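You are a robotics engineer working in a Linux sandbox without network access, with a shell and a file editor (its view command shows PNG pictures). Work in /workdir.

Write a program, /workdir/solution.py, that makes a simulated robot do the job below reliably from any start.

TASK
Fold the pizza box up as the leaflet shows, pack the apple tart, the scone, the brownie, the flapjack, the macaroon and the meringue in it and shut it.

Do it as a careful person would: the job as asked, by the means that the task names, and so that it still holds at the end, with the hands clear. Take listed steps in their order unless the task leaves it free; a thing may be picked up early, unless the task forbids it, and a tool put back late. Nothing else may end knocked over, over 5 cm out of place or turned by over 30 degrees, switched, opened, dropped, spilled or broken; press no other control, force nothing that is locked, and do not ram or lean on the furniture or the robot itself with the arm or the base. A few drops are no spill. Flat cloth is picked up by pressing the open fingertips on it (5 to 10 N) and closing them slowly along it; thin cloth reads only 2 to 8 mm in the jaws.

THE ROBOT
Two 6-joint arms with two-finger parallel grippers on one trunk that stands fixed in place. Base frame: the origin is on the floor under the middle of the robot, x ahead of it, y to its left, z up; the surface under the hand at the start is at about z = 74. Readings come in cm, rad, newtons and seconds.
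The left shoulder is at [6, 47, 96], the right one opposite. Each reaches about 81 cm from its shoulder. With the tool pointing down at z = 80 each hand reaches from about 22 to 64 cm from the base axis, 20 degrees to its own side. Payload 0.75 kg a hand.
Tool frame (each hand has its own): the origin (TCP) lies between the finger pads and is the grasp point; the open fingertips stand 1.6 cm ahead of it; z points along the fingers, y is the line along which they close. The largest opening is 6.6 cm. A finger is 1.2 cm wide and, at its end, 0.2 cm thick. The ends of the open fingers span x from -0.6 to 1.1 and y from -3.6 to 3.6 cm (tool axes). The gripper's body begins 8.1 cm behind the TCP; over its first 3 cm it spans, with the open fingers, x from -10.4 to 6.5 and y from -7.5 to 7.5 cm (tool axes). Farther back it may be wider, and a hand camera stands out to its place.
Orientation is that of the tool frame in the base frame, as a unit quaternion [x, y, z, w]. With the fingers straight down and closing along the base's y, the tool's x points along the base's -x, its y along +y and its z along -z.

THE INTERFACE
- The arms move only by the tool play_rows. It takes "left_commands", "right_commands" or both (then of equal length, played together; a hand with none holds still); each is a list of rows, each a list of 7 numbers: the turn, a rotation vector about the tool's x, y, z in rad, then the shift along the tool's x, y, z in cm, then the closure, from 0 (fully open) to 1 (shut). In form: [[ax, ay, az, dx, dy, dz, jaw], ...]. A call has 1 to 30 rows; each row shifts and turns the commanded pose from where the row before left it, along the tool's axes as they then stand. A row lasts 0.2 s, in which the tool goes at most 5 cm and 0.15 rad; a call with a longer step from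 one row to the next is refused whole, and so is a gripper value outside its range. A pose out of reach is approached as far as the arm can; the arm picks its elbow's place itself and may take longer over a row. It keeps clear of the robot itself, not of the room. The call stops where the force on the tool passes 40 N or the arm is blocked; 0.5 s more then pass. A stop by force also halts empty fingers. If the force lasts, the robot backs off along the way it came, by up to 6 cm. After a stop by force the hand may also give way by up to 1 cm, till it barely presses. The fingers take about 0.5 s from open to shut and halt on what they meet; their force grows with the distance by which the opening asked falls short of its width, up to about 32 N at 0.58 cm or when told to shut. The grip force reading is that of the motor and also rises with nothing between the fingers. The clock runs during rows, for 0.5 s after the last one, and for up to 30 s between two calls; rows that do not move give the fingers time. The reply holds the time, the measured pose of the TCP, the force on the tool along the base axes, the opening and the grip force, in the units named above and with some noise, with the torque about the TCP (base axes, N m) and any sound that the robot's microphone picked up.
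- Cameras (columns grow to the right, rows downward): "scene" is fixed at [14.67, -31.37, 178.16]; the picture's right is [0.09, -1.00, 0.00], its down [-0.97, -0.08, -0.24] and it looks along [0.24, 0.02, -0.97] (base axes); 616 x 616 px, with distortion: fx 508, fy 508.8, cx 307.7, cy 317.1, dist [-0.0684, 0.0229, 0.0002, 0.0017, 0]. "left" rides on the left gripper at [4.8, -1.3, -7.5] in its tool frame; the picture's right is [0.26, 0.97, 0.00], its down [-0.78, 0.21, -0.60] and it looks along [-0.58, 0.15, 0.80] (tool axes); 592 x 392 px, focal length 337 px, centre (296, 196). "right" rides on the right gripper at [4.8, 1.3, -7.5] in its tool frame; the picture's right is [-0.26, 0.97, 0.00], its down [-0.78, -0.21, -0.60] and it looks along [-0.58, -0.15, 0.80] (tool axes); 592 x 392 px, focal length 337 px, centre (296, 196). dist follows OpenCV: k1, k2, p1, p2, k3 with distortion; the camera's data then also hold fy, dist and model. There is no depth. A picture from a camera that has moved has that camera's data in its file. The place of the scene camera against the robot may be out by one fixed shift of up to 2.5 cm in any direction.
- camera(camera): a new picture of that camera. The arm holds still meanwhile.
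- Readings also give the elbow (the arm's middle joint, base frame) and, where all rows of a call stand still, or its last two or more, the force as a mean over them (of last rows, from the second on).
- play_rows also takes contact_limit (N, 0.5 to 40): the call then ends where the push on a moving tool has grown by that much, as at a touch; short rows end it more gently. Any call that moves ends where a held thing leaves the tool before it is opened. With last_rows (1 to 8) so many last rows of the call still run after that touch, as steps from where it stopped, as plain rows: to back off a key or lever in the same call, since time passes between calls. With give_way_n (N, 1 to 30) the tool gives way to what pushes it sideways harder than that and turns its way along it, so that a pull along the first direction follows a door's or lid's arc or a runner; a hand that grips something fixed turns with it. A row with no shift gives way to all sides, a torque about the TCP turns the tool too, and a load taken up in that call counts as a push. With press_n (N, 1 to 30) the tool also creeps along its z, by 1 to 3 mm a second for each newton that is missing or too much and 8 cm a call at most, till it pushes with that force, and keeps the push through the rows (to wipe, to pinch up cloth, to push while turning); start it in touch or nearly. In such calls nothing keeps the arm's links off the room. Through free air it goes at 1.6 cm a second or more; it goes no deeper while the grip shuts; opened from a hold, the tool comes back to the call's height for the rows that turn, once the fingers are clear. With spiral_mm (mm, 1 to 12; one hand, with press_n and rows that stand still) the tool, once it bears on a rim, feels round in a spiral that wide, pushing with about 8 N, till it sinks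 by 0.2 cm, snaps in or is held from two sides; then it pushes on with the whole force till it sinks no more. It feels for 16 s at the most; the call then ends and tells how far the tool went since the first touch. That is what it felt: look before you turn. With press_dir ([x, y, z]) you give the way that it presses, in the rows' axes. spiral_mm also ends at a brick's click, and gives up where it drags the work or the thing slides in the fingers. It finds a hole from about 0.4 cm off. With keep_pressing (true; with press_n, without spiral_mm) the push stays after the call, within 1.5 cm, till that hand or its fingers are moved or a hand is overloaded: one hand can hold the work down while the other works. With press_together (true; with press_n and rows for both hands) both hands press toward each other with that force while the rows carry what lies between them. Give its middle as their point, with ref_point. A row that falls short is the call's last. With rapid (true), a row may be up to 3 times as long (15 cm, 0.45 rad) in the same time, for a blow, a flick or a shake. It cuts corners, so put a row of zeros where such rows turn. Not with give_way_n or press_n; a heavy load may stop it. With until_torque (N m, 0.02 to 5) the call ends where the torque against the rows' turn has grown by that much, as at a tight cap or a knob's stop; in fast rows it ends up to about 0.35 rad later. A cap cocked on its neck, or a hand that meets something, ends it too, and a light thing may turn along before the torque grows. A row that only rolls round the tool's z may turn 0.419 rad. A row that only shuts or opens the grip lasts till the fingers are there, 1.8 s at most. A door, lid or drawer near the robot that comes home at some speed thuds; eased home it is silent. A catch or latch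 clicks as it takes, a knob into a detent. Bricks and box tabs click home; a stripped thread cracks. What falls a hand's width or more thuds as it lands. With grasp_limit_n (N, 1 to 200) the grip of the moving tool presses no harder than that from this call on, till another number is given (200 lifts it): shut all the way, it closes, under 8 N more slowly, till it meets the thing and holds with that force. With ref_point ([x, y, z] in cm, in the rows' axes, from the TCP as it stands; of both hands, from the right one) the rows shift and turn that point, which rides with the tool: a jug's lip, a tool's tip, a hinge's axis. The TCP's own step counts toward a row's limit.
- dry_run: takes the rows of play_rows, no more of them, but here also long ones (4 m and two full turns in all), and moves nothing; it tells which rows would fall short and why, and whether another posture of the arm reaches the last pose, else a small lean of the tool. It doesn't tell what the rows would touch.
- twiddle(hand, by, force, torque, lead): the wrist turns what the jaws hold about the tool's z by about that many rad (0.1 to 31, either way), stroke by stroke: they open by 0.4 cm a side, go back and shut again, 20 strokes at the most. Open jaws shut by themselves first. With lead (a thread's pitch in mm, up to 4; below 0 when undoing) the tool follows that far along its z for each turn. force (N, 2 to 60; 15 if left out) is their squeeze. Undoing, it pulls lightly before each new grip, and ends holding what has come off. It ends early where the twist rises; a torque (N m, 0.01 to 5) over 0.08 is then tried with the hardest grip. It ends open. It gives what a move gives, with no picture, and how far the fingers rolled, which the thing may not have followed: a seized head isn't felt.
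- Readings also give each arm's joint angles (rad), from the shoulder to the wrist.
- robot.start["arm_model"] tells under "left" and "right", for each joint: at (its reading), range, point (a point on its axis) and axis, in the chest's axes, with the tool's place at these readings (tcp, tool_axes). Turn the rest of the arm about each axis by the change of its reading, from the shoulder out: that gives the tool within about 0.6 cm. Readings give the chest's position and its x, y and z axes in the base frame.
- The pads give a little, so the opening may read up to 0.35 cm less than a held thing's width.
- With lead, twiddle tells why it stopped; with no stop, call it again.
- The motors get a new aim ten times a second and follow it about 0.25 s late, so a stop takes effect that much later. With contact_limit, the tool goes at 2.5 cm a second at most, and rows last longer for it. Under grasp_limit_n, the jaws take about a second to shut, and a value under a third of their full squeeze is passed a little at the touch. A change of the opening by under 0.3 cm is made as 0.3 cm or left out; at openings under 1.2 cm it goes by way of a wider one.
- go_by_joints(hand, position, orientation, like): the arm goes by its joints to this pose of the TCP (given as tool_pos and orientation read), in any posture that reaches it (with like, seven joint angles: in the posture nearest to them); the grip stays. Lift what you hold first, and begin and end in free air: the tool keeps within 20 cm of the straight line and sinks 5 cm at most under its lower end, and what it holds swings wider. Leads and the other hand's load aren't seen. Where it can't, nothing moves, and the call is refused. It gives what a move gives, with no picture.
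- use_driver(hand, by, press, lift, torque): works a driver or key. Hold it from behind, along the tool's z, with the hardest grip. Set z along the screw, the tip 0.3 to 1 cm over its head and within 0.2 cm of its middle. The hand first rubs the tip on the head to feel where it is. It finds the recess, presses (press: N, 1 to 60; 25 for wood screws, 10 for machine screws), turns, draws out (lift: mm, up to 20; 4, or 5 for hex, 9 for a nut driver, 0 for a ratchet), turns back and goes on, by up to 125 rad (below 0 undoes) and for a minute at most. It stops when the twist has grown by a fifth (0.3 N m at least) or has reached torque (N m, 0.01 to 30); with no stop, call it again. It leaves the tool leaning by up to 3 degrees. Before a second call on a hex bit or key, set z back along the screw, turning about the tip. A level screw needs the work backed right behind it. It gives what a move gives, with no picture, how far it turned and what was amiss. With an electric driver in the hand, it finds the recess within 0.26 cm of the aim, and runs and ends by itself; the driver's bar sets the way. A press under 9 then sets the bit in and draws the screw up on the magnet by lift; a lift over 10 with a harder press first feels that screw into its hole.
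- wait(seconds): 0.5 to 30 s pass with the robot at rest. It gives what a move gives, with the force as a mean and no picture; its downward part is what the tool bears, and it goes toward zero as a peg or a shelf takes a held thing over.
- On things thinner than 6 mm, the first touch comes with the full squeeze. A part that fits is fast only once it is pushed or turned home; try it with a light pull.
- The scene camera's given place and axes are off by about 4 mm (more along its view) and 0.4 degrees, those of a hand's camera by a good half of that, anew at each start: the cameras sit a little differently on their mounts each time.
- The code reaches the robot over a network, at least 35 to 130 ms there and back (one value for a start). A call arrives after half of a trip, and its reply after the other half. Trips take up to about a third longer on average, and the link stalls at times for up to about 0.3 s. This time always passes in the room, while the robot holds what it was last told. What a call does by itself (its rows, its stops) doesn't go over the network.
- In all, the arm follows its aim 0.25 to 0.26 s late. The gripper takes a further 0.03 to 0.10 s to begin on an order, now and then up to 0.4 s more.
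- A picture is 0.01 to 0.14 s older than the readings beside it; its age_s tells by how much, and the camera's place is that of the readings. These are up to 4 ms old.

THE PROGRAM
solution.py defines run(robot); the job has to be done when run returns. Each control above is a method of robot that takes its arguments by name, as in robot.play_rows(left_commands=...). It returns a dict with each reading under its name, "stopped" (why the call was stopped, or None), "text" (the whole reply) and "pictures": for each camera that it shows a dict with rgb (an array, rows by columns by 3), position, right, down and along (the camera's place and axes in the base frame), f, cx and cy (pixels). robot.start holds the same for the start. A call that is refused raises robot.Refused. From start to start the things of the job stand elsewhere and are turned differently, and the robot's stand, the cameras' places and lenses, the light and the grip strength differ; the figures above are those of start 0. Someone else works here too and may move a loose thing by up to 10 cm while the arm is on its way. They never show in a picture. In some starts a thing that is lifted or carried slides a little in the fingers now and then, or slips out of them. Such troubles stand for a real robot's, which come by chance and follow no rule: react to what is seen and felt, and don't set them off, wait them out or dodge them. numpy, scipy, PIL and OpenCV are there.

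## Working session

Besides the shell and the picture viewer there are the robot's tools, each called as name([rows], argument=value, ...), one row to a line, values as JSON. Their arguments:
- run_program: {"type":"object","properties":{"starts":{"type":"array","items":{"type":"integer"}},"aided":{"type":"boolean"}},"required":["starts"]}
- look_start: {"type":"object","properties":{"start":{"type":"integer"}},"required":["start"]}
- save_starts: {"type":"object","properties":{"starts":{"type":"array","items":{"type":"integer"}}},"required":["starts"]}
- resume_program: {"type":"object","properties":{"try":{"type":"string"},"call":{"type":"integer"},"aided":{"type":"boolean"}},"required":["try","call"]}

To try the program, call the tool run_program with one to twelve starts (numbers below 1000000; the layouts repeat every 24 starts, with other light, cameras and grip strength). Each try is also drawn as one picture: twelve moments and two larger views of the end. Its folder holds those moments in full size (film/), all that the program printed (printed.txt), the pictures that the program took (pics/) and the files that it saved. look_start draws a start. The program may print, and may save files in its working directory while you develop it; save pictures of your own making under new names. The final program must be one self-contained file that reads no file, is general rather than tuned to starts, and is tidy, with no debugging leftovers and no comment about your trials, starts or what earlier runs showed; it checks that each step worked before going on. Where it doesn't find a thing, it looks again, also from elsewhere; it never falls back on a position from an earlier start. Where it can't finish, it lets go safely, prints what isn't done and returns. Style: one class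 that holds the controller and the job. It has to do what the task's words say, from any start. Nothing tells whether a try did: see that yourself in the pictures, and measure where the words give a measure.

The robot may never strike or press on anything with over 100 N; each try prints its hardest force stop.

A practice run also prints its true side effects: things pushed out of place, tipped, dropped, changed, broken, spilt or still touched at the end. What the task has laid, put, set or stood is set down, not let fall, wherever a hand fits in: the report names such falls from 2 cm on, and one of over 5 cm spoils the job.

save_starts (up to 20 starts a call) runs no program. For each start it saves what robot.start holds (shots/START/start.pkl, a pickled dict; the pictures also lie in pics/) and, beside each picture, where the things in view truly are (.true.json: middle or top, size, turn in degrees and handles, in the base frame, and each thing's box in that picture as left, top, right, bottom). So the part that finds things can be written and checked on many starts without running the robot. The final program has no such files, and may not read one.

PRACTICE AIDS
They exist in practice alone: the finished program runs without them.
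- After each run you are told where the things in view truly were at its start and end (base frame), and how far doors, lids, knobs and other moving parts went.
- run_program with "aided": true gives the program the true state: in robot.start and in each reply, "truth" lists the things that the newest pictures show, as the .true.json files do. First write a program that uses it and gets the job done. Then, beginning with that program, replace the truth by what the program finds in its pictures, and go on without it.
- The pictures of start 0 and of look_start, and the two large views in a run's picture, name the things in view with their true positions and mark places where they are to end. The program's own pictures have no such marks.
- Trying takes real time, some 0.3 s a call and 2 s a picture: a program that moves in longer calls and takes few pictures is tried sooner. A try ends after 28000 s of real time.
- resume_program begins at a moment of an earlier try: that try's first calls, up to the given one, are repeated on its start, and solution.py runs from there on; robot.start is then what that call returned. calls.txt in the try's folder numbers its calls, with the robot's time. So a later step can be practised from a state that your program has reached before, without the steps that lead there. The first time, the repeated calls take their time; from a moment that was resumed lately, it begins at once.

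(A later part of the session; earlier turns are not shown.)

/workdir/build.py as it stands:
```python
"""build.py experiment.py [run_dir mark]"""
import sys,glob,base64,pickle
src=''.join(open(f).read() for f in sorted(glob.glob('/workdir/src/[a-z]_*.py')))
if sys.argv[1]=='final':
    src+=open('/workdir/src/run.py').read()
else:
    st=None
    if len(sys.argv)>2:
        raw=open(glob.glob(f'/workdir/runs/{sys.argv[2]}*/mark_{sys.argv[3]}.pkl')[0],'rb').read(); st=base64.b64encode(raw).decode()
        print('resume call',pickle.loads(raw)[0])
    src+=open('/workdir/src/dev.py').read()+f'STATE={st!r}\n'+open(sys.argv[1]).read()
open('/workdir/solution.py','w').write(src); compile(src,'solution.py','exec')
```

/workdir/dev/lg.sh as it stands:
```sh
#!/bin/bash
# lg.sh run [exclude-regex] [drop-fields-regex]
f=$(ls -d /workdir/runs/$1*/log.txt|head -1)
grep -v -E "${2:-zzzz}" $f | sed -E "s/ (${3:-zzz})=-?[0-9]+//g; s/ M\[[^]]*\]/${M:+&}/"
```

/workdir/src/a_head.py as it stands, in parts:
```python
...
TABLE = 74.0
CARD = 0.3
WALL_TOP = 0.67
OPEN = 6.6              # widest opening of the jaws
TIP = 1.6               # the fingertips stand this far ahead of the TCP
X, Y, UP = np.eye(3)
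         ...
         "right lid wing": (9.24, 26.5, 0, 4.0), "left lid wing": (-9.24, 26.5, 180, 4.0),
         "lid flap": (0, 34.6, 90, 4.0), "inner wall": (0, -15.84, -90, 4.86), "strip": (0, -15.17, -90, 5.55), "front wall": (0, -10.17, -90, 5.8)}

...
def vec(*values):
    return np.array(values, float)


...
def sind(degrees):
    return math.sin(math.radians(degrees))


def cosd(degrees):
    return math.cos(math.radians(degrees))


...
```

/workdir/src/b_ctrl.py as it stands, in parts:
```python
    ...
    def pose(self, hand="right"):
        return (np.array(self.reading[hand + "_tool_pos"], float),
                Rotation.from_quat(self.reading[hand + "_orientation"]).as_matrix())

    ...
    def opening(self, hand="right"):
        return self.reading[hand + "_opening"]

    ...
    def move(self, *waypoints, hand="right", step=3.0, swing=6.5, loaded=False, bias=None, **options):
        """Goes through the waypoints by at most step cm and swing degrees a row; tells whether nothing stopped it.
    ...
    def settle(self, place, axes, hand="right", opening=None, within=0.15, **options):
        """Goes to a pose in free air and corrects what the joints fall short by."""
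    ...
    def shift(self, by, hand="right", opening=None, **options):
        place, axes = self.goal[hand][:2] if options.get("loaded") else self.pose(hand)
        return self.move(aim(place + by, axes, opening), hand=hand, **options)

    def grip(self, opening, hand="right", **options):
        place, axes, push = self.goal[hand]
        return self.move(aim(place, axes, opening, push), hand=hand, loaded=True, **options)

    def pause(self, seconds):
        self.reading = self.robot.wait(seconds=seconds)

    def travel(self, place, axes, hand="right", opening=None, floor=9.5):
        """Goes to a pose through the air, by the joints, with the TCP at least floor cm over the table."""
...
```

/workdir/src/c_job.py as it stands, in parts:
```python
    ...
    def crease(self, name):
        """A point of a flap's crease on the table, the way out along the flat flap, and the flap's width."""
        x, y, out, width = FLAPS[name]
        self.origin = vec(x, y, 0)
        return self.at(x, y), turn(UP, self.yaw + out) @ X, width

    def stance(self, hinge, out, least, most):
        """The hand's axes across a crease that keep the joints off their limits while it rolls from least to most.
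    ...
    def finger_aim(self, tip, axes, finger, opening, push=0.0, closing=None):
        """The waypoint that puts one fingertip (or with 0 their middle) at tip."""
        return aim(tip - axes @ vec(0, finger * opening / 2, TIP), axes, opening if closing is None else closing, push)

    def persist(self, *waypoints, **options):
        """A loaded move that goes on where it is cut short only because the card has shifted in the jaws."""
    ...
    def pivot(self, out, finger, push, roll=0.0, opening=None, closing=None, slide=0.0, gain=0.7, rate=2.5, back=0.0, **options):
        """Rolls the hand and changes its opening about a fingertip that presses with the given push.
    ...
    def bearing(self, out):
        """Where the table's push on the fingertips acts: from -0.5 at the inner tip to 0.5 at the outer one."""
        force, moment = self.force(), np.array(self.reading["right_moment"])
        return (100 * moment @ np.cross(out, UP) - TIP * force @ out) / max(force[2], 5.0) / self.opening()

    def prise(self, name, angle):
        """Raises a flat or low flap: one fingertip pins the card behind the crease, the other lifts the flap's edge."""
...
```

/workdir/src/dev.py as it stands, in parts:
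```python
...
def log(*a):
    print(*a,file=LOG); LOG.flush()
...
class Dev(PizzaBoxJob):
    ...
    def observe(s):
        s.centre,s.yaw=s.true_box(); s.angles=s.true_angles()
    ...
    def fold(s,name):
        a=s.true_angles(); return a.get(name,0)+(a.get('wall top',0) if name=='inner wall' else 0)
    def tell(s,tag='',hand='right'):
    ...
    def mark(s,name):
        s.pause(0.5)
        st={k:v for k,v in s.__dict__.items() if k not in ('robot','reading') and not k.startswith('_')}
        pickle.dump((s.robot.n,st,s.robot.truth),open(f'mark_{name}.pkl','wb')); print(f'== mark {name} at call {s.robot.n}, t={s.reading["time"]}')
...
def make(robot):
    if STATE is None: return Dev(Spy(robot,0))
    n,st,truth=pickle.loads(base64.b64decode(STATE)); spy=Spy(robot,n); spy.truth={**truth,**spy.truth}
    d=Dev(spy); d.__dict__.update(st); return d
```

resume_program(try="runs/050_start9", call=261, aided=true)

```text
start 9: the program ran to its end; ended at 501 s after 24 calls; force stops 0; side effects: bake box front is still touched; bake box inner is still touched; picture: runs/052_start9/film.png
truly, at the start (base frame, cm): pizza box middle [51.5, -33.4, 74.1], turned 176.0 degrees; apple tart middle [40.4, 6.2, 74.9], turned -104.0 degrees; pizza box inside top [51.5, -33.5, 74.3], turned 176.0 degrees; scone middle [38.5, -1.5, 75.2], turned -29.0 degrees; brownie middle [49.2, 6.7, 75.0], turned -88.0 degrees; flapjack middle [49.5, 0.7, 74.9], turned -17.0 degrees; macaroon middle [58.0, 3.3, 75.2], turned -73.0 degrees; meringue middle [53.5, -8.6, 75.2], turned -98.0 degrees; folded green t-shirt middle [45.6, 86.1, 77.0], turned -89.0 degrees; folded blue t-shirt middle [46.1, 86.6, 75.0], turned -91.0 degrees; pizza box right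 front ear middle [40.2, -19.8, 74.1], turned to -0.0 degrees (shut 90.0, open 0.0); pizza box right side middle [39.4, -32.6, 74.1], turned to 0.0 degrees (shut 90.0, open 0.0); pizza box wall top middle [52.6, -17.9, 74.1], turned to -0.0 degrees (shut 90.0, open 0.0); pizza box inner wall middle [52.7, -15.1, 74.1], turned to 0.0 degrees (shut 90.0, open 0.0); pizza box front wall middle [52.4, -20.7, 74.1], turned to -0.0 degrees (shut 90.0, open 0.0); pizza box right back ear middle [38.6, -45.2, 74.1], turned to 0.0 degrees (shut 90.0, open 0.0)
truly, at the end (base frame, cm): pizza box middle [42.5, -46.3, 74.2], turned -178.0 degrees; apple tart middle [40.4, 6.2, 74.9], turned -104.0 degrees; scone middle [38.5, -1.5, 75.2], turned -29.0 degrees; brownie middle [49.2, 6.7, 75.0], turned -88.0 degrees; flapjack middle [49.5, 0.7, 74.9], turned -17.0 degrees; macaroon middle [58.0, 3.3, 75.2], turned -73.0 degrees; meringue middle [53.5, -8.6, 75.2], turned -98.0 degrees; pizza box inner wall middle [42.1, -32.2, 76.8], turned to 60.6 degrees (shut 90.0, open 0.0); pizza box wall top middle [42.1, -31.0, 74.5], turned to 62.5 degrees (shut 90.0, open 0.0); pizza box front wall middle [42.1, -33.7, 74.1], turned to -0.1 degrees (shut 90.0, open 0.0); pizza box right front ear middle [34.9, -35.8, 77.1], turned to 72.6 degrees (shut 90.0, open 0.0); pizza box left front ear middle [49.5, -35.5, 77.1], turned to 74.2 degrees (shut 90.0, open 0.0); pizza box right side middle [32.4, -46.6, 76.6], turned to 80.4 degrees (shut 90.0, open 0.0); pizza box left side middle [52.5, -46.1, 76.6], turned to 80.3 degrees (shut 90.0, open 0.0); pizza box back wall middle [42.8, -59.0, 74.2], turned to -0.0 degrees (shut 90.0, open 0.0); pizza box left back ear middle [52.9,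 -58.7, 76.6], turned to -1.0 degrees (shut 90.0, open 0.0)
truly, parts that move: pizza box right front ear turns from 90 (shut) to 0 (open) degrees: -0 at the start, -0 to 72.7 on the way, 72.6 at the end; pizza box right side turns from 90 (shut) to 0 (open) degrees: 0 at the start, 0 to 80.4 on the way, 80.4 at the end; pizza box wall top turns from 90 (shut) to 0 (open) degrees: -0 at the start, -0 to 62.5 on the way, 62.5 at the end; pizza box inner wall turns from 90 (shut) to 0 (open) degrees: 0 at the start, 0 to 81.5 on the way, 60.6 at the end; pizza box front wall turns from 90 (shut) to 0 (open) degrees: -0 at the start, -0.1 to -0 on the way, -0.1 at the end; pizza box right back ear turns from 90 (shut) to 0 (open) degrees: 0 at the start, 0 to 0 on the way, 0 at the end; pizza box left front ear turns from 90 (shut) to 0 (open) degrees: 74.3 at the start, 74.2 to 74.3 on the way, 74.2 at the end; pizza box left side turns from 90 (shut) to 0 (open) degrees: 80.3 at the start, 80.3 to 80.3 on the way, 80.3 at the end
== mark flat at call 271, t=483.3
== mark lifted at call 284, t=501.0
```

```bash
cd /workdir; dev/lg.sh 052 zzz "Rs|Ls|Lfe|Rfe"
```

```text
inset 1.7683161481798626 lean 55.0 heel 0.0
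267 down roll -0 b -0.56: op 6.55/0 F[3 5 17] [0.3 1.8 0.2][0.4 -4.7 0.2] box 42.5,-46.3,181.5 Iw=41
268 a roll -1 b -0.74: op 4.20/0 F[2 4 19] [0.3 1.8 0.2][0.4 -2.4 0.1] box 42.5,-46.3,181.4 Wt=5 Iw=59
269 b roll -4 b -0.52: op 2.80/2 F[-1 4 19] [0.3 1.8 0.2][0.3 -1. 0. ] box 42.5,-46.3,181.4 Wt=8 Iw=71
270 c roll -4 b -0.71: op 2.77/1 F[4 9 25] [0.3 1.8 0.2][0.3 -0.9 0. ] box 42.5,-46.3,181.4 Wt=8 Iw=71
272 pinch 14 roll -4 b -0.69: op 2.72/12 F[1 9 27] [0.3 1.8 0.2][0.3 -0.9 -0. ] box 42.5,-46.3,181.4 Wt=8 Iw=73
273 pinch 15 roll -2 b -0.99: op 2.66/14 F[0 9 33] [0.3 1.9 0.2][0.3 -0.8 0.1] box 42.5,-46.3,181.4 Wt=13 Iw=73
274 pinch 15 roll -0 b -1.21: op 2.63/14 F[-1 9 30] [0.3 1.9 0.2][0.3 -0.8 0.2] box 42.5,-46.3,181.4 Wt=16 Iw=73
275 pinch 15 roll 1 b -1.16: op 2.63/14 F[1 9 27] [0.2 1.9 0.2][0.3 -0.8 0.3] box 42.5,-46.3,181.4 Wt=18 Iw=73
276 pinch 15 roll 4 b -1.09: op 2.63/13 F[1 10 27] [0.2 1.9 0.3][0.2 -0.7 0.4] box 42.5,-46.3,181.4 Wt=21 Iw=73
277 pinch 15 roll 6 b -1.00: op 2.60/13 F[-1 9 31] [0.2 1.9 0.3][0.2 -0.7 0.5] box 42.5,-46.3,181.4 Wt=23 Iw=73
278 pinch 15 roll 7 b -0.91: op 2.60/12 F[0 9 26] [0.1 1.9 0.3][0.1 -0.6 0.6] box 42.5,-46.3,181.4 Wt=25 Iw=72
279 pinch 15 roll 10 b -0.64: op 2.55/14 F[-1 10 31] [0.1 2. 0.3][0.1 -0.5 0.8] box 42.5,-46.3,181.4 Wt=30 Iw=70
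280 pinch 15 roll 11 b -0.82: op 2.52/14 F[-1 8 29] [0.1 2. 0.3][0.1 -0.5 0.8] box 42.5,-46.3,181.4 Wt=37 Iw=66
281 pinch 16 roll 13 b -0.61: op 2.44/14 F[-1 9 29] [0. 2. 0.3][0.1 -0.3 0.9] box 42.5,-46.3,181.4 Wt=46 Iw=62
282 pinch 16 roll 15 b -0.48: op 2.35/15 F[-1 9 24] [0. 2. 0.4][0.1 -0.2 1. ] box 42.5,-46.3,181.4 Wt=53 Iw=61
283 pinch 16 roll 17 b -0.34: op 2.24/15 F[0 9 26] [0. 2.1 0.4][0. -0.1 1. ] box 42.5,-46.3,181.4 Wt=62 Iw=61
```

```bash
cd /workdir; cat > tmp/e.py <<'E'
def run(robot):
    d=make(robot); d.observe()
    hinge,out,width=d.crease('strip')
    axes,outer,heel,lean=d.stance(hinge,out,-8,55)
    def say(t): d.tell(f'{t} roll {math.degrees(math.asin(outer*d.pose()[1][2,1])):.0f} b {d.bearing(out):.2f}')
    push=-28*(UP+0.35*out)
    for roll,pinch in ((2,17),(2,18),(0,20),(0,22)):
        d.pivot(out,-outer,push,roll=roll,closing=max(0,d.opening()-0.8),grasp_limit_n=pinch); say(f'pinch {pinch}')
    push=-14*UP
    for roll,pinch in ((0,26),(0,32),(0,32),(0,32)):
        d.pivot(out,outer,push,roll=roll,opening=max(0,d.opening()-0.7),grasp_limit_n=pinch); say(f'slide {pinch}')
    d.grip(0,grasp_limit_n=200)
    d.mark('clamped'); d.robot.camera(camera='right')
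    for roll in (8,8,8,8):
        d.pivot(out,0,-8*UP,roll=roll,closing=0); say(f'roll')
    d.robot.camera(camera='right')
E
python3 build.py tmp/e.py 052 lifted
```

```text
resume call 284
```

resume_program(try="runs/052_start9", call=284, aided=true)

```text
start 9: the program ran to its end; ended at 523 s after 16 calls; force stops 0; side effects: bake box roll is still touched; bake box inner is still touched; picture: runs/053_start9/film.png
truly, at the start (base frame, cm): pizza box middle [51.5, -33.4, 74.1], turned 176.0 degrees; apple tart middle [40.4, 6.2, 74.9], turned -104.0 degrees; pizza box inside top [51.5, -33.5, 74.3], turned 176.0 degrees; scone middle [38.5, -1.5, 75.2], turned -29.0 degrees; brownie middle [49.2, 6.7, 75.0], turned -88.0 degrees; flapjack middle [49.5, 0.7, 74.9], turned -17.0 degrees; macaroon middle [58.0, 3.3, 75.2], turned -73.0 degrees; meringue middle [53.5, -8.6, 75.2], turned -98.0 degrees; folded green t-shirt middle [45.6, 86.1, 77.0], turned -89.0 degrees; folded blue t-shirt middle [46.1, 86.6, 75.0], turned -91.0 degrees; pizza box right front ear middle [40.2, -19.8, 74.1], turned to -0.0 degrees (shut 90.0, open 0.0); pizza box right side middle [39.4, -32.6, 74.1], turned to 0.0 degrees (shut 90.0, open 0.0); pizza box wall top middle [52.6, -17.9, 74.1], turned to -0.0 degrees (shut 90.0, open 0.0); pizza box inner wall middle [52.7, -15.1, 74.1], turned to 0.0 degrees (shut 90.0, open 0.0); pizza box front wall middle [52.4, -20.7, 74.1], turned to -0.0 degrees (shut 90.0, open 0.0); pizza box right back ear middle [38.6, -45.2, 74.1], turned to 0.0 degrees (shut 90.0, open 0.0)
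truly, at the end (base frame, cm): pizza box middle [42.8, -47.1, 74.2], turned -177.0 degrees; apple tart middle [40.4, 6.2, 74.9], turned -104.0 degrees; scone middle [38.5, -1.5, 75.2], turned -29.0 degrees; brownie middle [49.2, 6.7, 75.0], turned -88.0 degrees; flapjack middle [49.5, 0.7, 74.9], turned -17.0 degrees; macaroon middle [58.0, 3.3, 75.2], turned -73.0 degrees; meringue middle [53.5, -8.6, 75.2], turned -98.0 degrees; pizza box inner wall middle [42.0, -33.7, 76.2], turned to 77.0 degrees (shut 90.0, open 0.0); pizza box front wall middle [42.0, -34.4, 74.1], turned to -0.0 degrees (shut 90.0, open 0.0); pizza box right front ear middle [34.9, -37.1, 77.1], turned to 78.1 degrees (shut 90.0, open 0.0); pizza box left front ear middle [49.4, -36.2, 77.1], turned to 78.1 degrees (shut 90.0, open 0.0); pizza box right side middle [32.7, -47.6, 76.6], turned to 80.3 degrees (shut 90.0, open 0.0); pizza box left side middle [52.8, -46.5, 76.6], turned to 80.3 degrees (shut 90.0, open 0.0); pizza box back wall middle [43.5, -59.7, 74.2], turned to -0.0 degrees (shut 90.0, open 0.0); pizza box left back ear middle [53.6, -59.1, 76.6], turned to -1.0 degrees (shut 90.0, open 0.0); folded green t-shirt middle [45.6, 86.1, 77.0], turned -89.0 degrees
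truly, parts that move: pizza box right front ear turns from 90 (shut) to 0 (open) degrees: -0 at the start, -0 to 78.1 on the way, 78.1 at the end; pizza box right side turns from 90 (shut) to 0 (open) degrees: 0 at the start, 0 to 80.4 on the way, 80.3 at the end; pizza box wall top turns from 90 (shut) to 0 (open) degrees: -0 at the start, -0 to 67.3 on the way, 67.3 at the end; pizza box inner wall turns from 90 (shut) to 0 (open) degrees: 0 at the start, 0 to 77 on the way, 77 at the end; pizza box front wall turns from 90 (shut) to 0 (open) degrees: -0 at the start, -0.1 to 0.8 on the way, -0 at the end; pizza box right back ear turns from 90 (shut) to 0 (open) degrees: 0 at the start, -1 to 0 on the way, -1 at the end; pizza box left front ear turns from 90 (shut) to 0 (open) degrees: 74.2 at the start, 73.9 to 78.1 on the way, 78.1 at the end; pizza box left side turns from 90 (shut) to 0 (open) degrees: 80.3 at the start, 80.3 to 80.3 on the way, 80.3 at the end
== mark clamped at call 294, t=514.8
```

```bash
cd /workdir; dev/lg.sh 053 zzz "Rs|Ls|Lfe|Rfe"
```

```text
285 pinch 17 roll 19 b -0.31: op 1.93/11 F[0 12 23] [0. 1.7 0.4][0. -0.1 1. ] box 42.5,-46.3,181.4 Wt=58 Iw=56
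286 pinch 18 roll 21 b -0.27: op 1.40/8 F[2 11 22] [-0. 1.1 0.4][-0. -0.2 0.9] box 42.5,-46.7,181.7 Wt=55 Iw=57
287 pinch 20 roll 21 b 0.30: op 0.84/8 F[3 11 21] [0.1 0.5 0.4][0. -0.3 0.7] box 42.5,-47.1,182.0 Wt=52 Iw=59
288 pinch 22 roll 21 b 0.36: op 0.53/18 F[2 11 26] [0. 0.2 0.5][-0. -0.3 0.6] box 42.5,-47.3,182.2 Wt=53 Iw=60
289 slide 26 roll 21 b 0.06: op 0.50/32 F[-3 3 21] [0. 0.2 0.5][0. -0.3 0.7] box 42.5,-47.3,182.2 Wt=53 Iw=62
290 slide 32 roll 21 b -0.39: op 0.48/32 F[-3 1 18] [0. 0.2 0.5][0. -0.3 0.7] box 42.5,-47.3,182.2 Wt=53 Iw=62
291 slide 32 roll 21 b -0.23: op 0.48/32 F[-1 -2 17] [0. 0.1 0.5][0. -0.3 0.7] box 42.5,-47.3,182.2 Wt=53 Iw=62
292 slide 32 roll 21 b -1.37: op 0.42/32 F[-2 0 13] [0. 0.1 0.6][0. -0.3 0.7] box 42.5,-47.3,182.2 Wt=53 Iw=62
296 roll roll 28 b -11.55: op 0.34/32 F[0 0 3] [0. 0.2 0.7][0. -0.1 0.9] box 42.8,-47.1,182.7 Wt=62 Iw=61
297 roll roll 36 b -8.07: op 0.34/32 F[-1 -1 7] [-0.1 0.3 0.7][-0.1 -0. 0.9] box 42.8,-47.1,183.3 Wt=65 Iw=65
298 roll roll 44 b -5.66: op 0.28/32 F[1 0 10] [-0.1 0.3 0.7][-0.1 0.1 0.9] box 42.8,-47.1,183.3 Wt=66 Iw=71
299 roll roll 52 b -5.96: op 0.28/32 F[0 0 8] [-0.1 0.4 0.7][-0.1 0.2 0.9] box 42.8,-47.1,183.2 Wt=67 Iw=77
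```

```bash
cd /workdir; cat > tmp/e.py <<'E'
def run(robot):
    d=make(robot); d.observe()
    hinge,out,width=d.crease('strip')
    axes,outer,heel,lean=d.stance(hinge,out,-8,55)
    def say(t): d.tell(f'{t} roll {math.degrees(math.asin(outer*d.pose()[1][2,1])):.0f} b {d.bearing(out):.2f}')
    push=-24*(UP+0.1*out)
    d.pivot(out,-outer,push,roll=-10,opening=3.4,grasp_limit_n=20); say('open')
    d.pivot(out,-outer,push,roll=-10,opening=3.4); say('back')
    push=-28*(UP+0.38*out)
    d.pivot(out,-outer,push,roll=0,opening=2.9,gain=0.9); say('close'); d.mark('again')
    for roll,pinch in ((0,16),(2,18),(2,20),(2,20),(2,20),(2,20),(0,20)):
        d.pivot(out,-outer,push,roll=roll,closing=max(0,d.opening()-0.8),grasp_limit_n=pinch); say(f'pinch {pinch}')
    d.mark('lifted')
    push=-16*UP
    for roll,pinch in ((-3,20),(-3,26),(-3,32),(0,32)):
        d.pivot(out,outer,push,roll=roll,opening=max(0,d.opening()-0.7),grasp_limit_n=pinch); say(f'slide {pinch}')
    d.grip(0,grasp_limit_n=200); say('clamp')
    d.mark('clamped'); d.robot.camera(camera='right')
    for roll in (10,10,10,10,10):
        d.pivot(out,0,-8*UP,roll=roll,closing=0); say(f'roll')
    d.robot.camera(camera='right')
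E
python3 build.py tmp/e.py 052 lifted
```

```text
resume call 284
```

resume_program(try="runs/052_start9", call=284, aided=true)

```text
start 9: the program ran to its end; ended at 536 s after 25 calls; force stops 0; side effects: bake box front is still touched; bake box roll is still touched; bake box inner is still touched; picture: runs/054_start9/film.png
truly, at the start (base frame, cm): pizza box middle [51.5, -33.4, 74.1], turned 176.0 degrees; apple tart middle [40.4, 6.2, 74.9], turned -104.0 degrees; pizza box inside top [51.5, -33.5, 74.3], turned 176.0 degrees; scone middle [38.5, -1.5, 75.2], turned -29.0 degrees; brownie middle [49.2, 6.7, 75.0], turned -88.0 degrees; flapjack middle [49.5, 0.7, 74.9], turned -17.0 degrees; macaroon middle [58.0, 3.3, 75.2], turned -73.0 degrees; meringue middle [53.5, -8.6, 75.2], turned -98.0 degrees; folded green t-shirt middle [45.6, 86.1, 77.0], turned -89.0 degrees; folded blue t-shirt middle [46.1, 86.6, 75.0], turned -91.0 degrees; pizza box right front ear middle [40.2, -19.8, 74.1], turned to -0.0 degrees (shut 90.0, open 0.0); pizza box right side middle [39.4, -32.6, 74.1], turned to 0.0 degrees (shut 90.0, open 0.0); pizza box wall top middle [52.6, -17.9, 74.1], turned to -0.0 degrees (shut 90.0, open 0.0); pizza box inner wall middle [52.7, -15.1, 74.1], turned to 0.0 degrees (shut 90.0, open 0.0); pizza box front wall middle [52.4, -20.7, 74.1], turned to -0.0 degrees (shut 90.0, open 0.0); pizza box right back ear middle [38.6, -45.2, 74.1], turned to 0.0 degrees (shut 90.0, open 0.0)
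truly, at the end (base frame, cm): pizza box middle [42.5, -47.0, 74.2], turned -178.0 degrees; apple tart middle [40.4, 6.2, 74.9], turned -104.0 degrees; scone middle [38.5, -1.5, 75.2], turned -29.0 degrees; brownie middle [49.2, 6.7, 75.0], turned -88.0 degrees; flapjack middle [49.5, 0.7, 74.9], turned -17.0 degrees; macaroon middle [58.0, 3.3, 75.2], turned -73.0 degrees; meringue middle [53.5, -8.6, 75.2], turned -98.0 degrees; pizza box inner wall middle [42.1, -34.0, 76.3], turned to 44.7 degrees (shut 90.0, open 0.0); pizza box wall top middle [42.0, -31.9, 74.5], turned to 98.7 degrees (shut 90.0, open 0.0); pizza box front wall middle [42.1, -34.4, 74.1], turned to -0.0 degrees (shut 90.0, open 0.0); pizza box right front ear middle [35.0, -37.0, 77.1], turned to 81.3 degrees (shut 90.0, open 0.0); pizza box left front ear middle [49.4, -36.5, 77.1], turned to 81.3 degrees (shut 90.0, open 0.0); pizza box right side middle [32.4, -47.3, 76.6], turned to 80.3 degrees (shut 90.0, open 0.0); pizza box left side middle [52.6, -46.7, 76.6], turned to 80.3 degrees (shut 90.0, open 0.0); pizza box back wall middle [42.9, -59.7, 74.2], turned to -0.0 degrees (shut 90.0, open 0.0); pizza box left back ear middle [53.0, -59.3, 76.6], turned to -1.0 degrees (shut 90.0, open 0.0)
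truly, parts that move: pizza box right front ear turns from 90 (shut) to 0 (open) degrees: -0 at the start, -0 to 81.3 on the way, 81.3 at the end; pizza box right side turns from 90 (shut) to 0 (open) degrees: 0 at the start, 0 to 80.4 on the way, 80.3 at the end; pizza box wall top turns from 90 (shut) to 0 (open) degrees: -0 at the start, -0 to 98.7 on the way, 98.7 at the end; pizza box inner wall turns from 90 (shut) to 0 (open) degrees: 0 at the start, 0 to 60.6 on the way, 44.7 at the end; pizza box front wall turns from 90 (shut) to 0 (open) degrees: -0 at the start, -0.1 to -0 on the way, -0 at the end; pizza box right back ear turns from 90 (shut) to 0 (open) degrees: 0 at the start, 0 to 0 on the way, 0 at the end; pizza box left front ear turns from 90 (shut) to 0 (open) degrees: 74.2 at the start, 74 to 81.3 on the way, 81.3 at the end; pizza box left side turns from 90 (shut) to 0 (open) degrees: 80.3 at the start, 80.3 to 80.3 on the way, 80.3 at the end
== mark again at call 288, t=507.1
== mark lifted at call 296, t=518.2
== mark clamped at call 302, t=526.7
```

```bash
cd /workdir; dev/lg.sh 054 zzz "Rs|Ls|Lfe|Rfe"
```

```text
285 open roll 8 b -0.39: op 3.19/0 F[0 8 19] [0.2 2. 0.3][0.2 -1.2 0.8] box 42.4,-46.5,181.4 Wt=36 Iw=48
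286 back roll -3 b -0.45: op 3.28/0 F[-1 4 23] [0.3 1.9 0.2][0.3 -1.4 0.1] box 42.4,-46.5,181.4 Wt=31 Iw=41
287 close roll -3 b -0.56: op 2.80/0 F[1 8 26] [0.3 1.9 0.2][0.3 -0.9 0.1] box 42.4,-46.5,181.6 Wt=33 Iw=44
289 pinch 16 roll -3 b -0.26: op 2.44/16 F[1 8 29] [0.3 1.8 0.2][0.3 -0.6 0. ] box 42.4,-46.5,181.6 Wt=42 Iw=47
290 pinch 18 roll -1 b -0.75: op 2.35/16 F[1 10 33] [0.2 1.9 0.2][0.2 -0.5 0.1] box 42.4,-46.5,181.6 Wt=52 Iw=47
291 pinch 20 roll 1 b -0.81: op 2.24/18 F[-2 10 31] [0.2 1.9 0.2][0.2 -0.4 0.3] box 42.4,-46.5,181.6 Wt=65 Iw=44
292 pinch 20 roll 3 b -0.76: op 2.13/18 F[0 9 30] [0.2 1.9 0.3][0.2 -0.2 0.4] box 42.4,-46.5,181.6 Wt=77 Iw=42
293 pinch 20 roll 4 b -0.88: op 2.02/17 F[0 10 27] [0.2 1.9 0.3][0.2 -0.1 0.4] box 42.4,-46.5,181.6 Wt=87 Iw=33
294 pinch 20 roll 7 b -1.03: op 1.99/18 F[0 10 28] [0.1 1.9 0.3][0.1 -0. 0.5] box 42.4,-46.5,181.6 Wt=91 Iw=32
295 pinch 20 roll 7 b -0.87: op 1.99/16 F[0 12 28] [0.1 1.9 0.3][0.1 -0.1 0.5] box 42.4,-46.5,181.6 Wt=91 Iw=32
297 slide 20 roll 4 b -0.05: op 1.62/7 F[-2 5 13] [0.2 1.4 0.3][0.2 -0.2 0.4] box 42.4,-46.6,181.4 Wt=75 Iw=33
298 slide 26 roll 1 b -0.11: op 0.90/0 F[-2 2 14] [0.3 0.1 0.3][0.3 -0.8 0.3] box 42.5,-47.1,181.7 Wt=51 Iw=32
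299 slide 32 roll -2 b -1.00: op 0.42/8 F[0 -1 16] [0.3 -0. 0.3][0.3 -0.5 0.3] box 42.5,-47.1,181.7 Wt=63 Iw=32
300 slide 32 roll -3 b -0.89: op 0.34/32 F[-2 -2 17] [0.3 -0. 0.3][0.3 -0.4 0.2] box 42.5,-47.1,181.7 Wt=66 Iw=27
301 clamp roll -3 b -2.67: op 0.34/32 F[2 0 18] [0.3 -0. 0.3][0.3 -0.4 0.2] box 42.5,-47.1,181.7 Wt=66 Iw=27
304 roll roll 7 b -6.19: op 0.34/32 F[-3 -2 12] [0.2 0.1 0.3][0.2 -0.3 0.4] box 42.5,-47.0,181.7 Iw=28
305 roll roll 17 b -7.95: op 0.36/32 F[-1 -1 8] [0.1 0.2 0.4][0. -0.1 0.5] box 42.5,-47.0,181.7 Iw=35
306 roll roll 26 b -5.38: op 0.39/32 F[-1 -1 11] [-0. 0.3 0.4][-0. -0. 0.6] box 42.5,-47.0,181.7 Iw=43
307 roll roll 36 b -8.94: op 0.39/32 F[1 0 7] [-0.1 0.4 0.5][-0.1 0.1 0.7] box 42.5,-47.0,181.7 Iw=46
308 roll roll 46 b 1.39: op 0.42/32 F[0 -1 9] [-0.2 0.5 0.4][-0.2 0.3 0.7] box 42.5,-47.0,181.7 Iw=45
```

```bash
cd /workdir; for r in 037 047; do sed -n '/^STATE=/,$p' runs/${r}*/solution.py | tail -n +2; done; dev/lg.sh 037 zzz "Rs|Ls|Lfe" | sed -n '/front wall/,$p' | head -40
```

```text
def run(robot):
    d=make(robot); d.observe()
    stand(d,'inner wall',target=100,most=175); d.mark('creased')
    for k in range(4):
        d.observe(); a=max(0,d.fold('front wall')); log('--',a)
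        if a<33: d.prise('front wall',a)
        else: d.fold_over('front wall',a,92)
        d.mark(f'front{k}')
        if d.fold('front wall')>48 or d.fold('inner wall')<70: break
    d.robot.camera(camera='right')
def run(robot):
    d=make(robot); d.observe()
    d.roll_in(d.fold('front wall'),d.fold('inner wall'))
    d.mark('pinched'); d.tell('p')
    d.robot.camera(camera='right')
    d.grip(2.0); d.tell('open')
    d.grip(4.0); d.tell('open')
    d.shift(6*UP); d.tell('up')
    d.robot.camera(camera='right')
```

```bash
cd /workdir; dev/lg.sh 037 zzz "Rs|Ls|Lfe" | sed -n '14,200p' | grep -E "^--|off|rolled (-0|[1-9]0|48|2.|3.)|fold" | head -50
cat > tmp/e.py <<'E'
def run(robot):
    d=make(robot); d.observe()
    hinge,out,width=d.crease('strip')
    axes,outer,heel,lean=d.stance(hinge,out,-8,55)
    d.pivot(out,-outer,-8*UP,roll=-7,opening=4,grasp_limit_n=200); d.shift(7*UP,step=1.5); d.tell('off'); d.mark('topped')
    for k in range(4):
        d.observe(); a=max(0,d.fold('front wall')); log('--',a)
        if a<33: d.prise('front wall',a)
        else: break
        d.mark(f'front{k}')
    d.robot.camera(camera='right')
E
sed -i 's/"front wall": (0, -10.17, -90, 5.8)/"front wall": (0, -10.17, -90, 5.5)/' src/a_head.py
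python3 build.py tmp/e.py 054 lifted
```

```text
263 rolled 48: op 2.91/0 F[1 4 10] [-0.4 2.3 0.5][-0.5 0.4 2.6] box 42.4,-46.1,181.6 Rfe=73 Wt=9 Iw=106
266 off: op 6.58/0 F[-1 -1 -2] [0.2 2.2 5.5][-0.1 -4.3 6.1] box 42.4,-46.3,181.7 Rfe=73 Iw=55
-- inner wall 56.0
271 fold 80: op 4.98/0 F[0 2 18] [0.1 3.4 0.4][0.1 -1.4 1.4] box 42.4,-46.3,181.7 Rfe=73 Wt=4 Iw=74
272 fold 106: op 3.72/0 F[-2 1 19] [-0.1 3.6 0.4][-0.1 0.2 2.1] box 42.4,-46.3,181.7 Rfe=73 Wt=8 Iw=97
273 fold 130: op 2.44/0 F[2 5 17] [-0.1 3.6 0.4][-0.1 1.7 2. ] box 42.4,-46.3,181.7 Rfe=73 Wt=11 Iw=122
274 fold 153: op 1.34/0 F[2 4 14] [-0.1 3.4 0.4][-0.1 2.3 1.3] box 42.4,-46.3,181.9 Rfe=79 Wt=9 Iw=147
278 off: op 6.61/0 F[0 0 -2] [0.3 3.2 6.3][0.2 -3.5 6.2] box 42.3,-46.6,182.0 Rfe=73 Iw=82
-- inner wall 83.9
285 fold 99: op 5.46/0 F[0 1 19] [0.1 5.4 0.4][0. 0.1 1.6] box 42.3,-46.6,181.9 Rfe=73 Wt=3 Iw=94 Fw=2
286 fold 115: op 4.82/0 F[-1 1 16] [-0.1 5.6 0.4][-0.1 1.3 2.6] box 42.3,-46.6,181.9 Rfe=73 Wt=5 Iw=112 Fw=2
287 fold 130: op 3.84/0 F[2 4 14] [-0.1 5.7 0.5][-0.1 2.7 2.9] box 42.3,-46.6,181.9 Rfe=73 Wt=6 Iw=128
288 fold 175: op 0.56/14 F[1 5 16] [0. 5.1 0.4][0. 4.6 0.8] box 42.3,-46.7,182.0 Rfe=73 Wt=22 Iw=154
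292 off: op 6.55/0 F[0 -1 -2] [0.5 5.3 6.4][0.4 -1.2 6.3] box 42.3,-46.8,182.0 Rfe=72 Wt=15 Iw=154
-- inner wall 169.2
-- 0
309 rolled -0: op 6.52/18 F[-1 11 29] [-0.3 0.9 0.2][-0.3 -5.6 0.2] box 42.4,-47.2,181.9 Rfe=73 Wt=15 Iw=154 Fw=2
311 rolled 3: op 6.50/18 F[0 11 28] [-0.3 0.9 0.3][-0.3 -5.5 0.6] box 42.4,-47.2,181.7 Rfe=74 Wt=15 Iw=154 Fw=6
314 rolled 10: op 6.47/19 F[0 12 29] [-0.4 1. 0.3][-0.4 -5.3 1.5] box 42.4,-47.2,181.7 Rfe=78 Wt=15 Iw=153 Fw=14
319 off: op 6.58/0 F[0 0 -3] [-0.1 0.6 4.5][-0.2 -6. 5.2] box 42.4,-48.2,182.0 Rfe=73 Wt=8 Iw=92 Fw=3
-- 3.4
338 rolled -0: op 6.16/18 F[1 12 28] [-0. 0.5 0.2][0.1 -5.6 0.3] box 42.4,-48.2,181.9 Rfe=73 Wt=11 Iw=99 Fw=5
339 rolled 2: op 6.13/18 F[-2 11 30] [-0.1 0.5 0.2][-0. -5.6 0.5] box 42.4,-48.2,181.9 Rfe=73 Wt=11 Iw=99 Fw=7
344 rolled 20: op 6.02/12 F[-2 10 23] [-0.2 0.7 0.4][-0.2 -4.9 2.5] box 42.5,-48.2,181.9 Rfe=75 Wt=12 Iw=98 Fw=28
345 rolled 25: op 5.94/9 F[0 8 22] [-0.3 0.7 0.4][-0.2 -4.6 3. ] box 42.5,-48.2,181.9 Rfe=77 Wt=12 Iw=96 Fw=34
346 rolled 31: op 5.88/8 F[0 9 23] [-0.3 0.8 0.4][-0.2 -4.2 3.6] box 42.5,-48.2,181.9 Rfe=82 Wt=12 Iw=95 Fw=40
347 rolled 37: op 5.82/5 F[0 9 21] [-0.4 0.8 0.5][-0.3 -3.7 4. ] box 42.4,-48.2,181.9 Rfe=85 Wt=12 Iw=93 Fw=47
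349 rolled 48: op 5.66/4 F[0 7 17] [-0.3 0.8 0.5][-0.2 -2.9 4.7] box 42.4,-48.3,181.9 Rfe=92 Wt=12 Iw=89 Fw=58
352 off: op 6.47/0 F[0 0 -3] [0.5 0.9 4.6][0.5 -5.5 5.4] box 42.4,-48.3,181.9 Rfe=73 Wt=9 Iw=91 Fw=27
-- 27.2
369 rolled 10: op 4.62/0 F[-2 6 23] [-0.3 1.1 0.3][-0.2 -3.4 1.1] box 42.4,-48.3,181.9 Rfe=78 Wt=9 Iw=86 Fw=55
371 rolled 22: op 3.28/0 F[0 6 15] [-0.4 1.3 0.4][-0.4 -1.8 1.6] box 42.4,-48.3,181.9 Rfe=100 Wt=9 Iw=76 Fw=81
372 rolled 28: op 2.46/0 F[0 5 15] [-0.4 1.3 0.4][-0.5 -0.9 1.5] box 42.4,-48.4,182.2 Rfe=109 Wt=7 Iw=62 Fw=95
375 off: op 6.61/0 F[0 0 -3] [0.3 1.1 6.5][0.1 -5.5 7.1] box 42.4,-48.6,182.2 Rfe=73 Wt=7 Iw=75 Fw=47
-- 46.6
381 fold 62: op 5.68/0 F[-1 2 21] [0.1 2.1 0.3][0.1 -3.5 1.5] box 42.4,-48.6,182.3 Rfe=76 Wt=7 Iw=75 Fw=56
382 fold 77: op 5.29/0 F[-1 1 18] [-0. 2.2 0.4][-0. -2.6 2.7] box 42.4,-48.6,182.3 Rfe=83 Wt=7 Iw=75 Fw=73
383 fold 92: op 4.90/0 F[1 2 17] [-0.1 2.3 0.5][-0.1 -1.5 3.5] box 42.4,-48.6,182.3 Rfe=100 Wt=7 Iw=72 Fw=87
384 fold 92: op 4.90/0 F[0 3 17] [-0.1 2.3 0.5][-0.1 -1.5 3.5] box 42.4,-48.6,182.3 Rfe=100 Wt=7 Iw=72 Fw=87
388 off: op 6.61/0 F[-1 0 -2] [0.6 2.2 7.2][0.6 -4.4 7.1] box 42.4,-48.8,182.2 Rfe=74 Wt=7 Iw=75 Fw=48
resume call 296
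```

resume_program(try="runs/054_start9", call=296, aided=true)

```text
start 9: the program ran to its end; ended at 603 s after 61 calls; force stops 0; side effects: none; picture: runs/055_start9/film.png
truly, at the start (base frame, cm): pizza box middle [51.5, -33.4, 74.1], turned 176.0 degrees; apple tart middle [40.4, 6.2, 74.9], turned -104.0 degrees; pizza box inside top [51.5, -33.5, 74.3], turned 176.0 degrees; scone middle [38.5, -1.5, 75.2], turned -29.0 degrees; brownie middle [49.2, 6.7, 75.0], turned -88.0 degrees; flapjack middle [49.5, 0.7, 74.9], turned -17.0 degrees; macaroon middle [58.0, 3.3, 75.2], turned -73.0 degrees; meringue middle [53.5, -8.6, 75.2], turned -98.0 degrees; folded green t-shirt middle [45.6, 86.1, 77.0], turned -89.0 degrees; folded blue t-shirt middle [46.1, 86.6, 75.0], turned -91.0 degrees; pizza box right front ear middle [40.2, -19.8, 74.1], turned to -0.0 degrees (shut 90.0, open 0.0); pizza box right side middle [39.4, -32.6, 74.1], turned to 0.0 degrees (shut 90.0, open 0.0); pizza box wall top middle [52.6, -17.9, 74.1], turned to -0.0 degrees (shut 90.0, open 0.0); pizza box inner wall middle [52.7, -15.1, 74.1], turned to 0.0 degrees (shut 90.0, open 0.0); pizza box front wall middle [52.4, -20.7, 74.1], turned to -0.0 degrees (shut 90.0, open 0.0); pizza box right back ear middle [38.6, -45.2, 74.1], turned to 0.0 degrees (shut 90.0, open 0.0)
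truly, at the end (base frame, cm): pizza box middle [42.5, -48.0, 74.2], turned -178.0 degrees; apple tart middle [40.4, 6.2, 74.9], turned -104.0 degrees; pizza box inside top [42.6, -48.2, 74.3], turned -178.0 degrees; scone middle [38.5, -1.5, 75.2], turned -29.0 degrees; brownie middle [49.2, 6.7, 75.0], turned -88.0 degrees; flapjack middle [49.5, 0.7, 74.9], turned -17.0 degrees; macaroon middle [58.0, 3.3, 75.2], turned -73.0 degrees; meringue middle [53.5, -8.6, 75.2], turned -98.0 degrees; pizza box inner wall middle [42.0, -35.6, 80.6], turned to 31.9 degrees (shut 90.0, open 0.0); pizza box wall top middle [42.0, -34.4, 78.1], turned to 42.5 degrees (shut 90.0, open 0.0); pizza box front wall middle [42.0, -36.1, 76.0], turned to 46.1 degrees (shut 90.0, open 0.0); pizza box right front ear middle [34.6, -37.7, 77.3], turned to 74.1 degrees (shut 90.0, open 0.0); pizza box left side middle [52.8, -47.6, 76.6], turned to 76.5 degrees (shut 90.0, open 0.0); pizza box right side middle [32.3, -48.4, 76.6], turned to 76.1 degrees (shut 90.0, open 0.0); pizza box back wall middle [43.1, -60.7, 74.1], turned to -0.0 degrees (shut 90.0, open 0.0); pizza box left back ear middle [53.3, -60.2, 76.6], turned to -1.0 degrees (shut 90.0, open 0.0)
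truly, parts that move: pizza box right front ear turns from 90 (shut) to 0 (open) degrees: -0 at the start, -0 to 110.3 on the way, 74.1 at the end; pizza box right side turns from 90 (shut) to 0 (open) degrees: 0 at the start, 0 to 80.4 on the way, 76.1 at the end; pizza box wall top turns from 90 (shut) to 0 (open) degrees: -0 at the start, -0 to 91.3 on the way, 42.5 at the end; pizza box inner wall turns from 90 (shut) to 0 (open) degrees: 0 at the start, 0 to 60.6 on the way, 31.9 at the end; pizza box front wall turns from 90 (shut) to 0 (open) degrees: -0 at the start, -0.1 to 94.5 on the way, 46.1 at the end; pizza box right back ear turns from 90 (shut) to 0 (open) degrees: 0 at the start, 0 to 0 on the way, 0 at the end; pizza box left front ear turns from 90 (shut) to 0 (open) degrees: 74.2 at the start, 74.1 to 111.6 on the way, 74.5 at the end; pizza box left side turns from 90 (shut) to 0 (open) degrees: 80.3 at the start, 76.4 to 80.3 on the way, 76.5 at the end
== mark topped at call 299, t=523.3
== mark front0 at call 332, t=568.0
== mark front1 at call 356, t=602.7
```

```bash
cd /workdir; dev/lg.sh 055 zzz "Rs|Ls|Lfe"
```

```text
298 off: op 4.00/0 F[0 0 -3] [0.4 2.6 6.5][0.3 -1.4 6.4] box 42.5,-47.0,181.4 Rfe=72 Wt=50 Iw=39
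-- 0
304 touch: op 6.58/0 F[-4 -1 3] [0.2 0.2 0.8][0.2 -6.4 0.1] box 42.5,-47.0,181.4 Rfe=72 Wt=50 Iw=39
305 slid: op 6.61/0 F[3 6 7] [0.1 0.2 0.8][0.2 -6.4 0.1] box 42.5,-47.0,181.4 Rfe=72 Wt=50 Iw=39
312 level -1.2 b -0.34: op 6.61/0 F[0 14 34] [-0.1 0.4 0.2][0.1 -6.2 0. ] box 42.5,-47.0,181.4 Rfe=72 Wt=50 Iw=39
314 pinch b -0.37: op 5.46/16 F[-2 10 28] [-0.1 0.3 0.2][0.1 -5.1 0.1] box 42.5,-47.0,181.3 Rfe=72 Wt=85 Iw=39
315 rolled -0: op 5.43/18 F[-1 10 31] [-0.1 0.3 0.2][0.1 -5.1 0.1] box 42.5,-47.0,181.3 Rfe=72 Wt=86 Iw=39
316 rolled 1: op 5.43/18 F[1 12 28] [-0.1 0.4 0.2][0. -5.1 0.4] box 42.5,-47.0,181.3 Rfe=72 Wt=86 Iw=39 Fw=3
317 rolled 3: op 5.43/18 F[0 12 27] [-0.1 0.4 0.2][0. -5.1 0.5] box 42.5,-47.0,181.3 Rfe=72 Wt=86 Iw=39 Fw=5
318 rolled 5: op 5.40/18 F[-2 11 31] [-0.1 0.4 0.3][-0. -5. 0.7] box 42.5,-47.0,181.3 Rfe=73 Wt=86 Iw=39 Fw=7
319 rolled 7: op 5.40/17 F[-1 11 28] [-0.2 0.4 0.3][-0.1 -5. 1. ] box 42.5,-47.0,181.3 Rfe=74 Wt=86 Iw=38 Fw=10
320 rolled 10: op 5.38/17 F[2 12 25] [-0.2 0.4 0.3][-0.1 -4.9 1.3] box 42.5,-47.0,181.3 Rfe=75 Wt=86 Iw=37 Fw=13
321 rolled 13: op 5.35/15 F[-3 10 33] [-0.3 0.4 0.3][-0.2 -4.8 1.6] box 42.5,-47.0,181.3 Rfe=77 Wt=86 Iw=36 Fw=17
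322 rolled 17: op 5.35/15 F[-2 10 26] [-0.3 0.5 0.4][-0.2 -4.6 1.9] box 42.5,-47.0,181.3 Rfe=79 Wt=86 Iw=35 Fw=20
323 rolled 22: op 4.93/9 F[-1 10 24] [-0.2 0.1 0.4][-0.2 -4.4 2.2] box 42.6,-47.5,181.4 Rfe=78 Wt=84 Iw=34 Fw=24
324 rolled 27: op 4.93/10 F[-1 9 23] [-0.3 0.2 0.4][-0.3 -4.2 2.7] box 42.6,-47.5,181.7 Rfe=82 Wt=84 Iw=33 Fw=29
325 rolled 33: op 4.87/8 F[-1 8 21] [-0.3 0.2 0.5][-0.3 -3.9 3.1] box 42.6,-47.6,182.3 Rfe=87 Wt=84 Iw=32 Fw=35
326 rolled 39: op 4.87/8 F[-1 8 22] [-0.3 0.2 0.5][-0.3 -3.5 3.6] box 42.6,-47.6,182.2 Rfe=92 Wt=84 Iw=30 Fw=41
327 rolled 45: op 4.90/8 F[-2 8 21] [-0.4 0.3 0.5][-0.3 -3.1 3.9] box 42.6,-47.6,182.2 Rfe=97 Wt=83 Iw=29 Fw=47
328 rolled 48: op 4.87/8 F[0 8 19] [-0.3 0.4 0.5][-0.3 -2.9 4.1] box 42.6,-47.6,182.2 Rfe=99 Wt=82 Iw=28 Fw=50
331 off: op 6.61/0 F[-1 0 -3] [0.1 0.3 4.5][-0. -6.2 5.2] box 42.6,-47.7,182.3 Rfe=73 Wt=51 Iw=41 Fw=22
-- 22.2
337 touch: op 6.55/0 F[-2 -2 9] [-0.2 0.6 0.9][-0.2 -5.9 0.1] box 42.6,-47.7,182.3 Rfe=73 Wt=51 Iw=41 Fw=22
338 slid: op 6.61/0 F[3 6 7] [-0.3 0.7 0.8][-0.2 -5.9 0.1] box 42.6,-47.7,182.3 Rfe=73 Wt=51 Iw=41 Fw=22
345 level -1.2 b 0.15: op 6.61/0 F[0 11 25] [-0.4 0.8 0.2][-0.3 -5.8 0.1] box 42.6,-47.7,182.3 Rfe=73 Wt=51 Iw=41 Fw=22
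347 pinch b 0.19: op 6.24/8 F[-1 11 25] [-0.4 0.8 0.2][-0.3 -5.5 0.1] box 42.6,-47.7,182.3 Rfe=73 Wt=51 Iw=41 Fw=22
348 rolled 3: op 5.43/0 F[0 10 28] [-0.5 0.8 0.3][-0.4 -4.6 0.6] box 42.6,-47.7,182.2 Rfe=73 Wt=51 Iw=41 Fw=27
349 rolled 9: op 4.79/0 F[0 7 23] [-0.6 0.9 0.3][-0.5 -3.8 1.1] box 42.6,-47.7,182.2 Rfe=74 Wt=53 Iw=41 Fw=43
350 rolled 15: op 3.95/0 F[-1 6 19] [-0.6 0.9 0.4][-0.7 -2.9 1.4] box 42.6,-47.8,182.2 Rfe=80 Wt=52 Iw=41 Fw=61
351 rolled 21: op 3.05/0 F[1 6 17] [-0.7 1. 0.4][-0.7 -1.8 1.5] box 42.6,-47.8,182.2 Rfe=92 Wt=44 Iw=38 Fw=79
352 rolled 27: op 2.16/3 F[0 5 15] [-0.7 1.1 0.4][-0.8 -0.9 1.4] box 42.6,-47.8,182.5 Rfe=110 Wt=30 Iw=30 Fw=94
355 off: op 6.61/0 F[-2 -1 -2] [0. 0.8 6.1][-0.2 -5.8 6.8] box 42.5,-48.0,182.5 Rfe=74 Wt=42 Iw=32 Fw=46
-- 46.1
```

```bash
cd /workdir; cat > tmp/e.py <<'E'
def run(robot):
    d=make(robot); d.observe()
    hinge,out,_=d.crease('front wall')
    axes,outer,heel,_=d.stance(hinge,out,-3,3)
    def way(angle): return out*cosd(angle)+UP*sind(angle)
    def leading(wall,top,slope,opening=OPEN,clear=0.0,dist=3.9):
        tip=hinge+UP*(CARD/2+heel)+5.0*way(wall)+WALL_TOP*way(wall+top)+dist*way(slope)+(CARD/2+clear)*way(slope-90)
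        return d.finger_aim(tip,axes,-outer,opening)
    def fingertip(finger):
        place,now_axes=d.pose(); return place+now_axes@vec(0,finger*d.opening()/2,TIP)
    w,t,h=d.fold('front wall'),d.angles['wall top'],d.angles['inner wall']
    above=leading(w,t,w+t+h,clear=0.8,dist=4.2)
    d.travel(above[0]+2*UP,axes,opening=OPEN,floor=11.5); d.settle(*above[:2]); d.tell('above')
    for k,(p,o) in enumerate((((w,t,w+t+h),OPEN),((52,48,140),OPEN),((62,52,158),OPEN),((72,55,173),OPEN),((80,56,184),5.6),((86,55,193),4.8),((90,50,203),4.2))):
        d.move(leading(*p,opening=o,dist=4.1),step=0.5,loaded=True,grasp_limit_n=10); d.tell(f'lead {p}')
    d.mark('led')
    level=fingertip(-outer)[2]
    for _ in range(8):
        d.pivot(out,-outer,-25*UP,closing=d.opening()-0.6); d.pause(4); d.tell('lean')
        if fingertip(-outer)[2]<level-1.5: break
    d.robot.camera(camera='right')
    if fingertip(-outer)[2]<level-1.5:
        backing=fingertip(outer)
        for opening,height in ((2.6,2.2),(2.0,1.7),(1.4,1.3),(0.9,1.2)):
            d.persist(d.finger_aim(vec(*backing[:2],TABLE+height+heel),axes,outer,opening,closing=opening-0.4),step=0.4,grasp_limit_n=20); d.tell(f'close {opening}')
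        d.grip(0,grasp_limit_n=200); d.tell('pinch'); d.mark('pinched')
E
python3 build.py tmp/e.py 055 front1
```

```text
resume call 356
```

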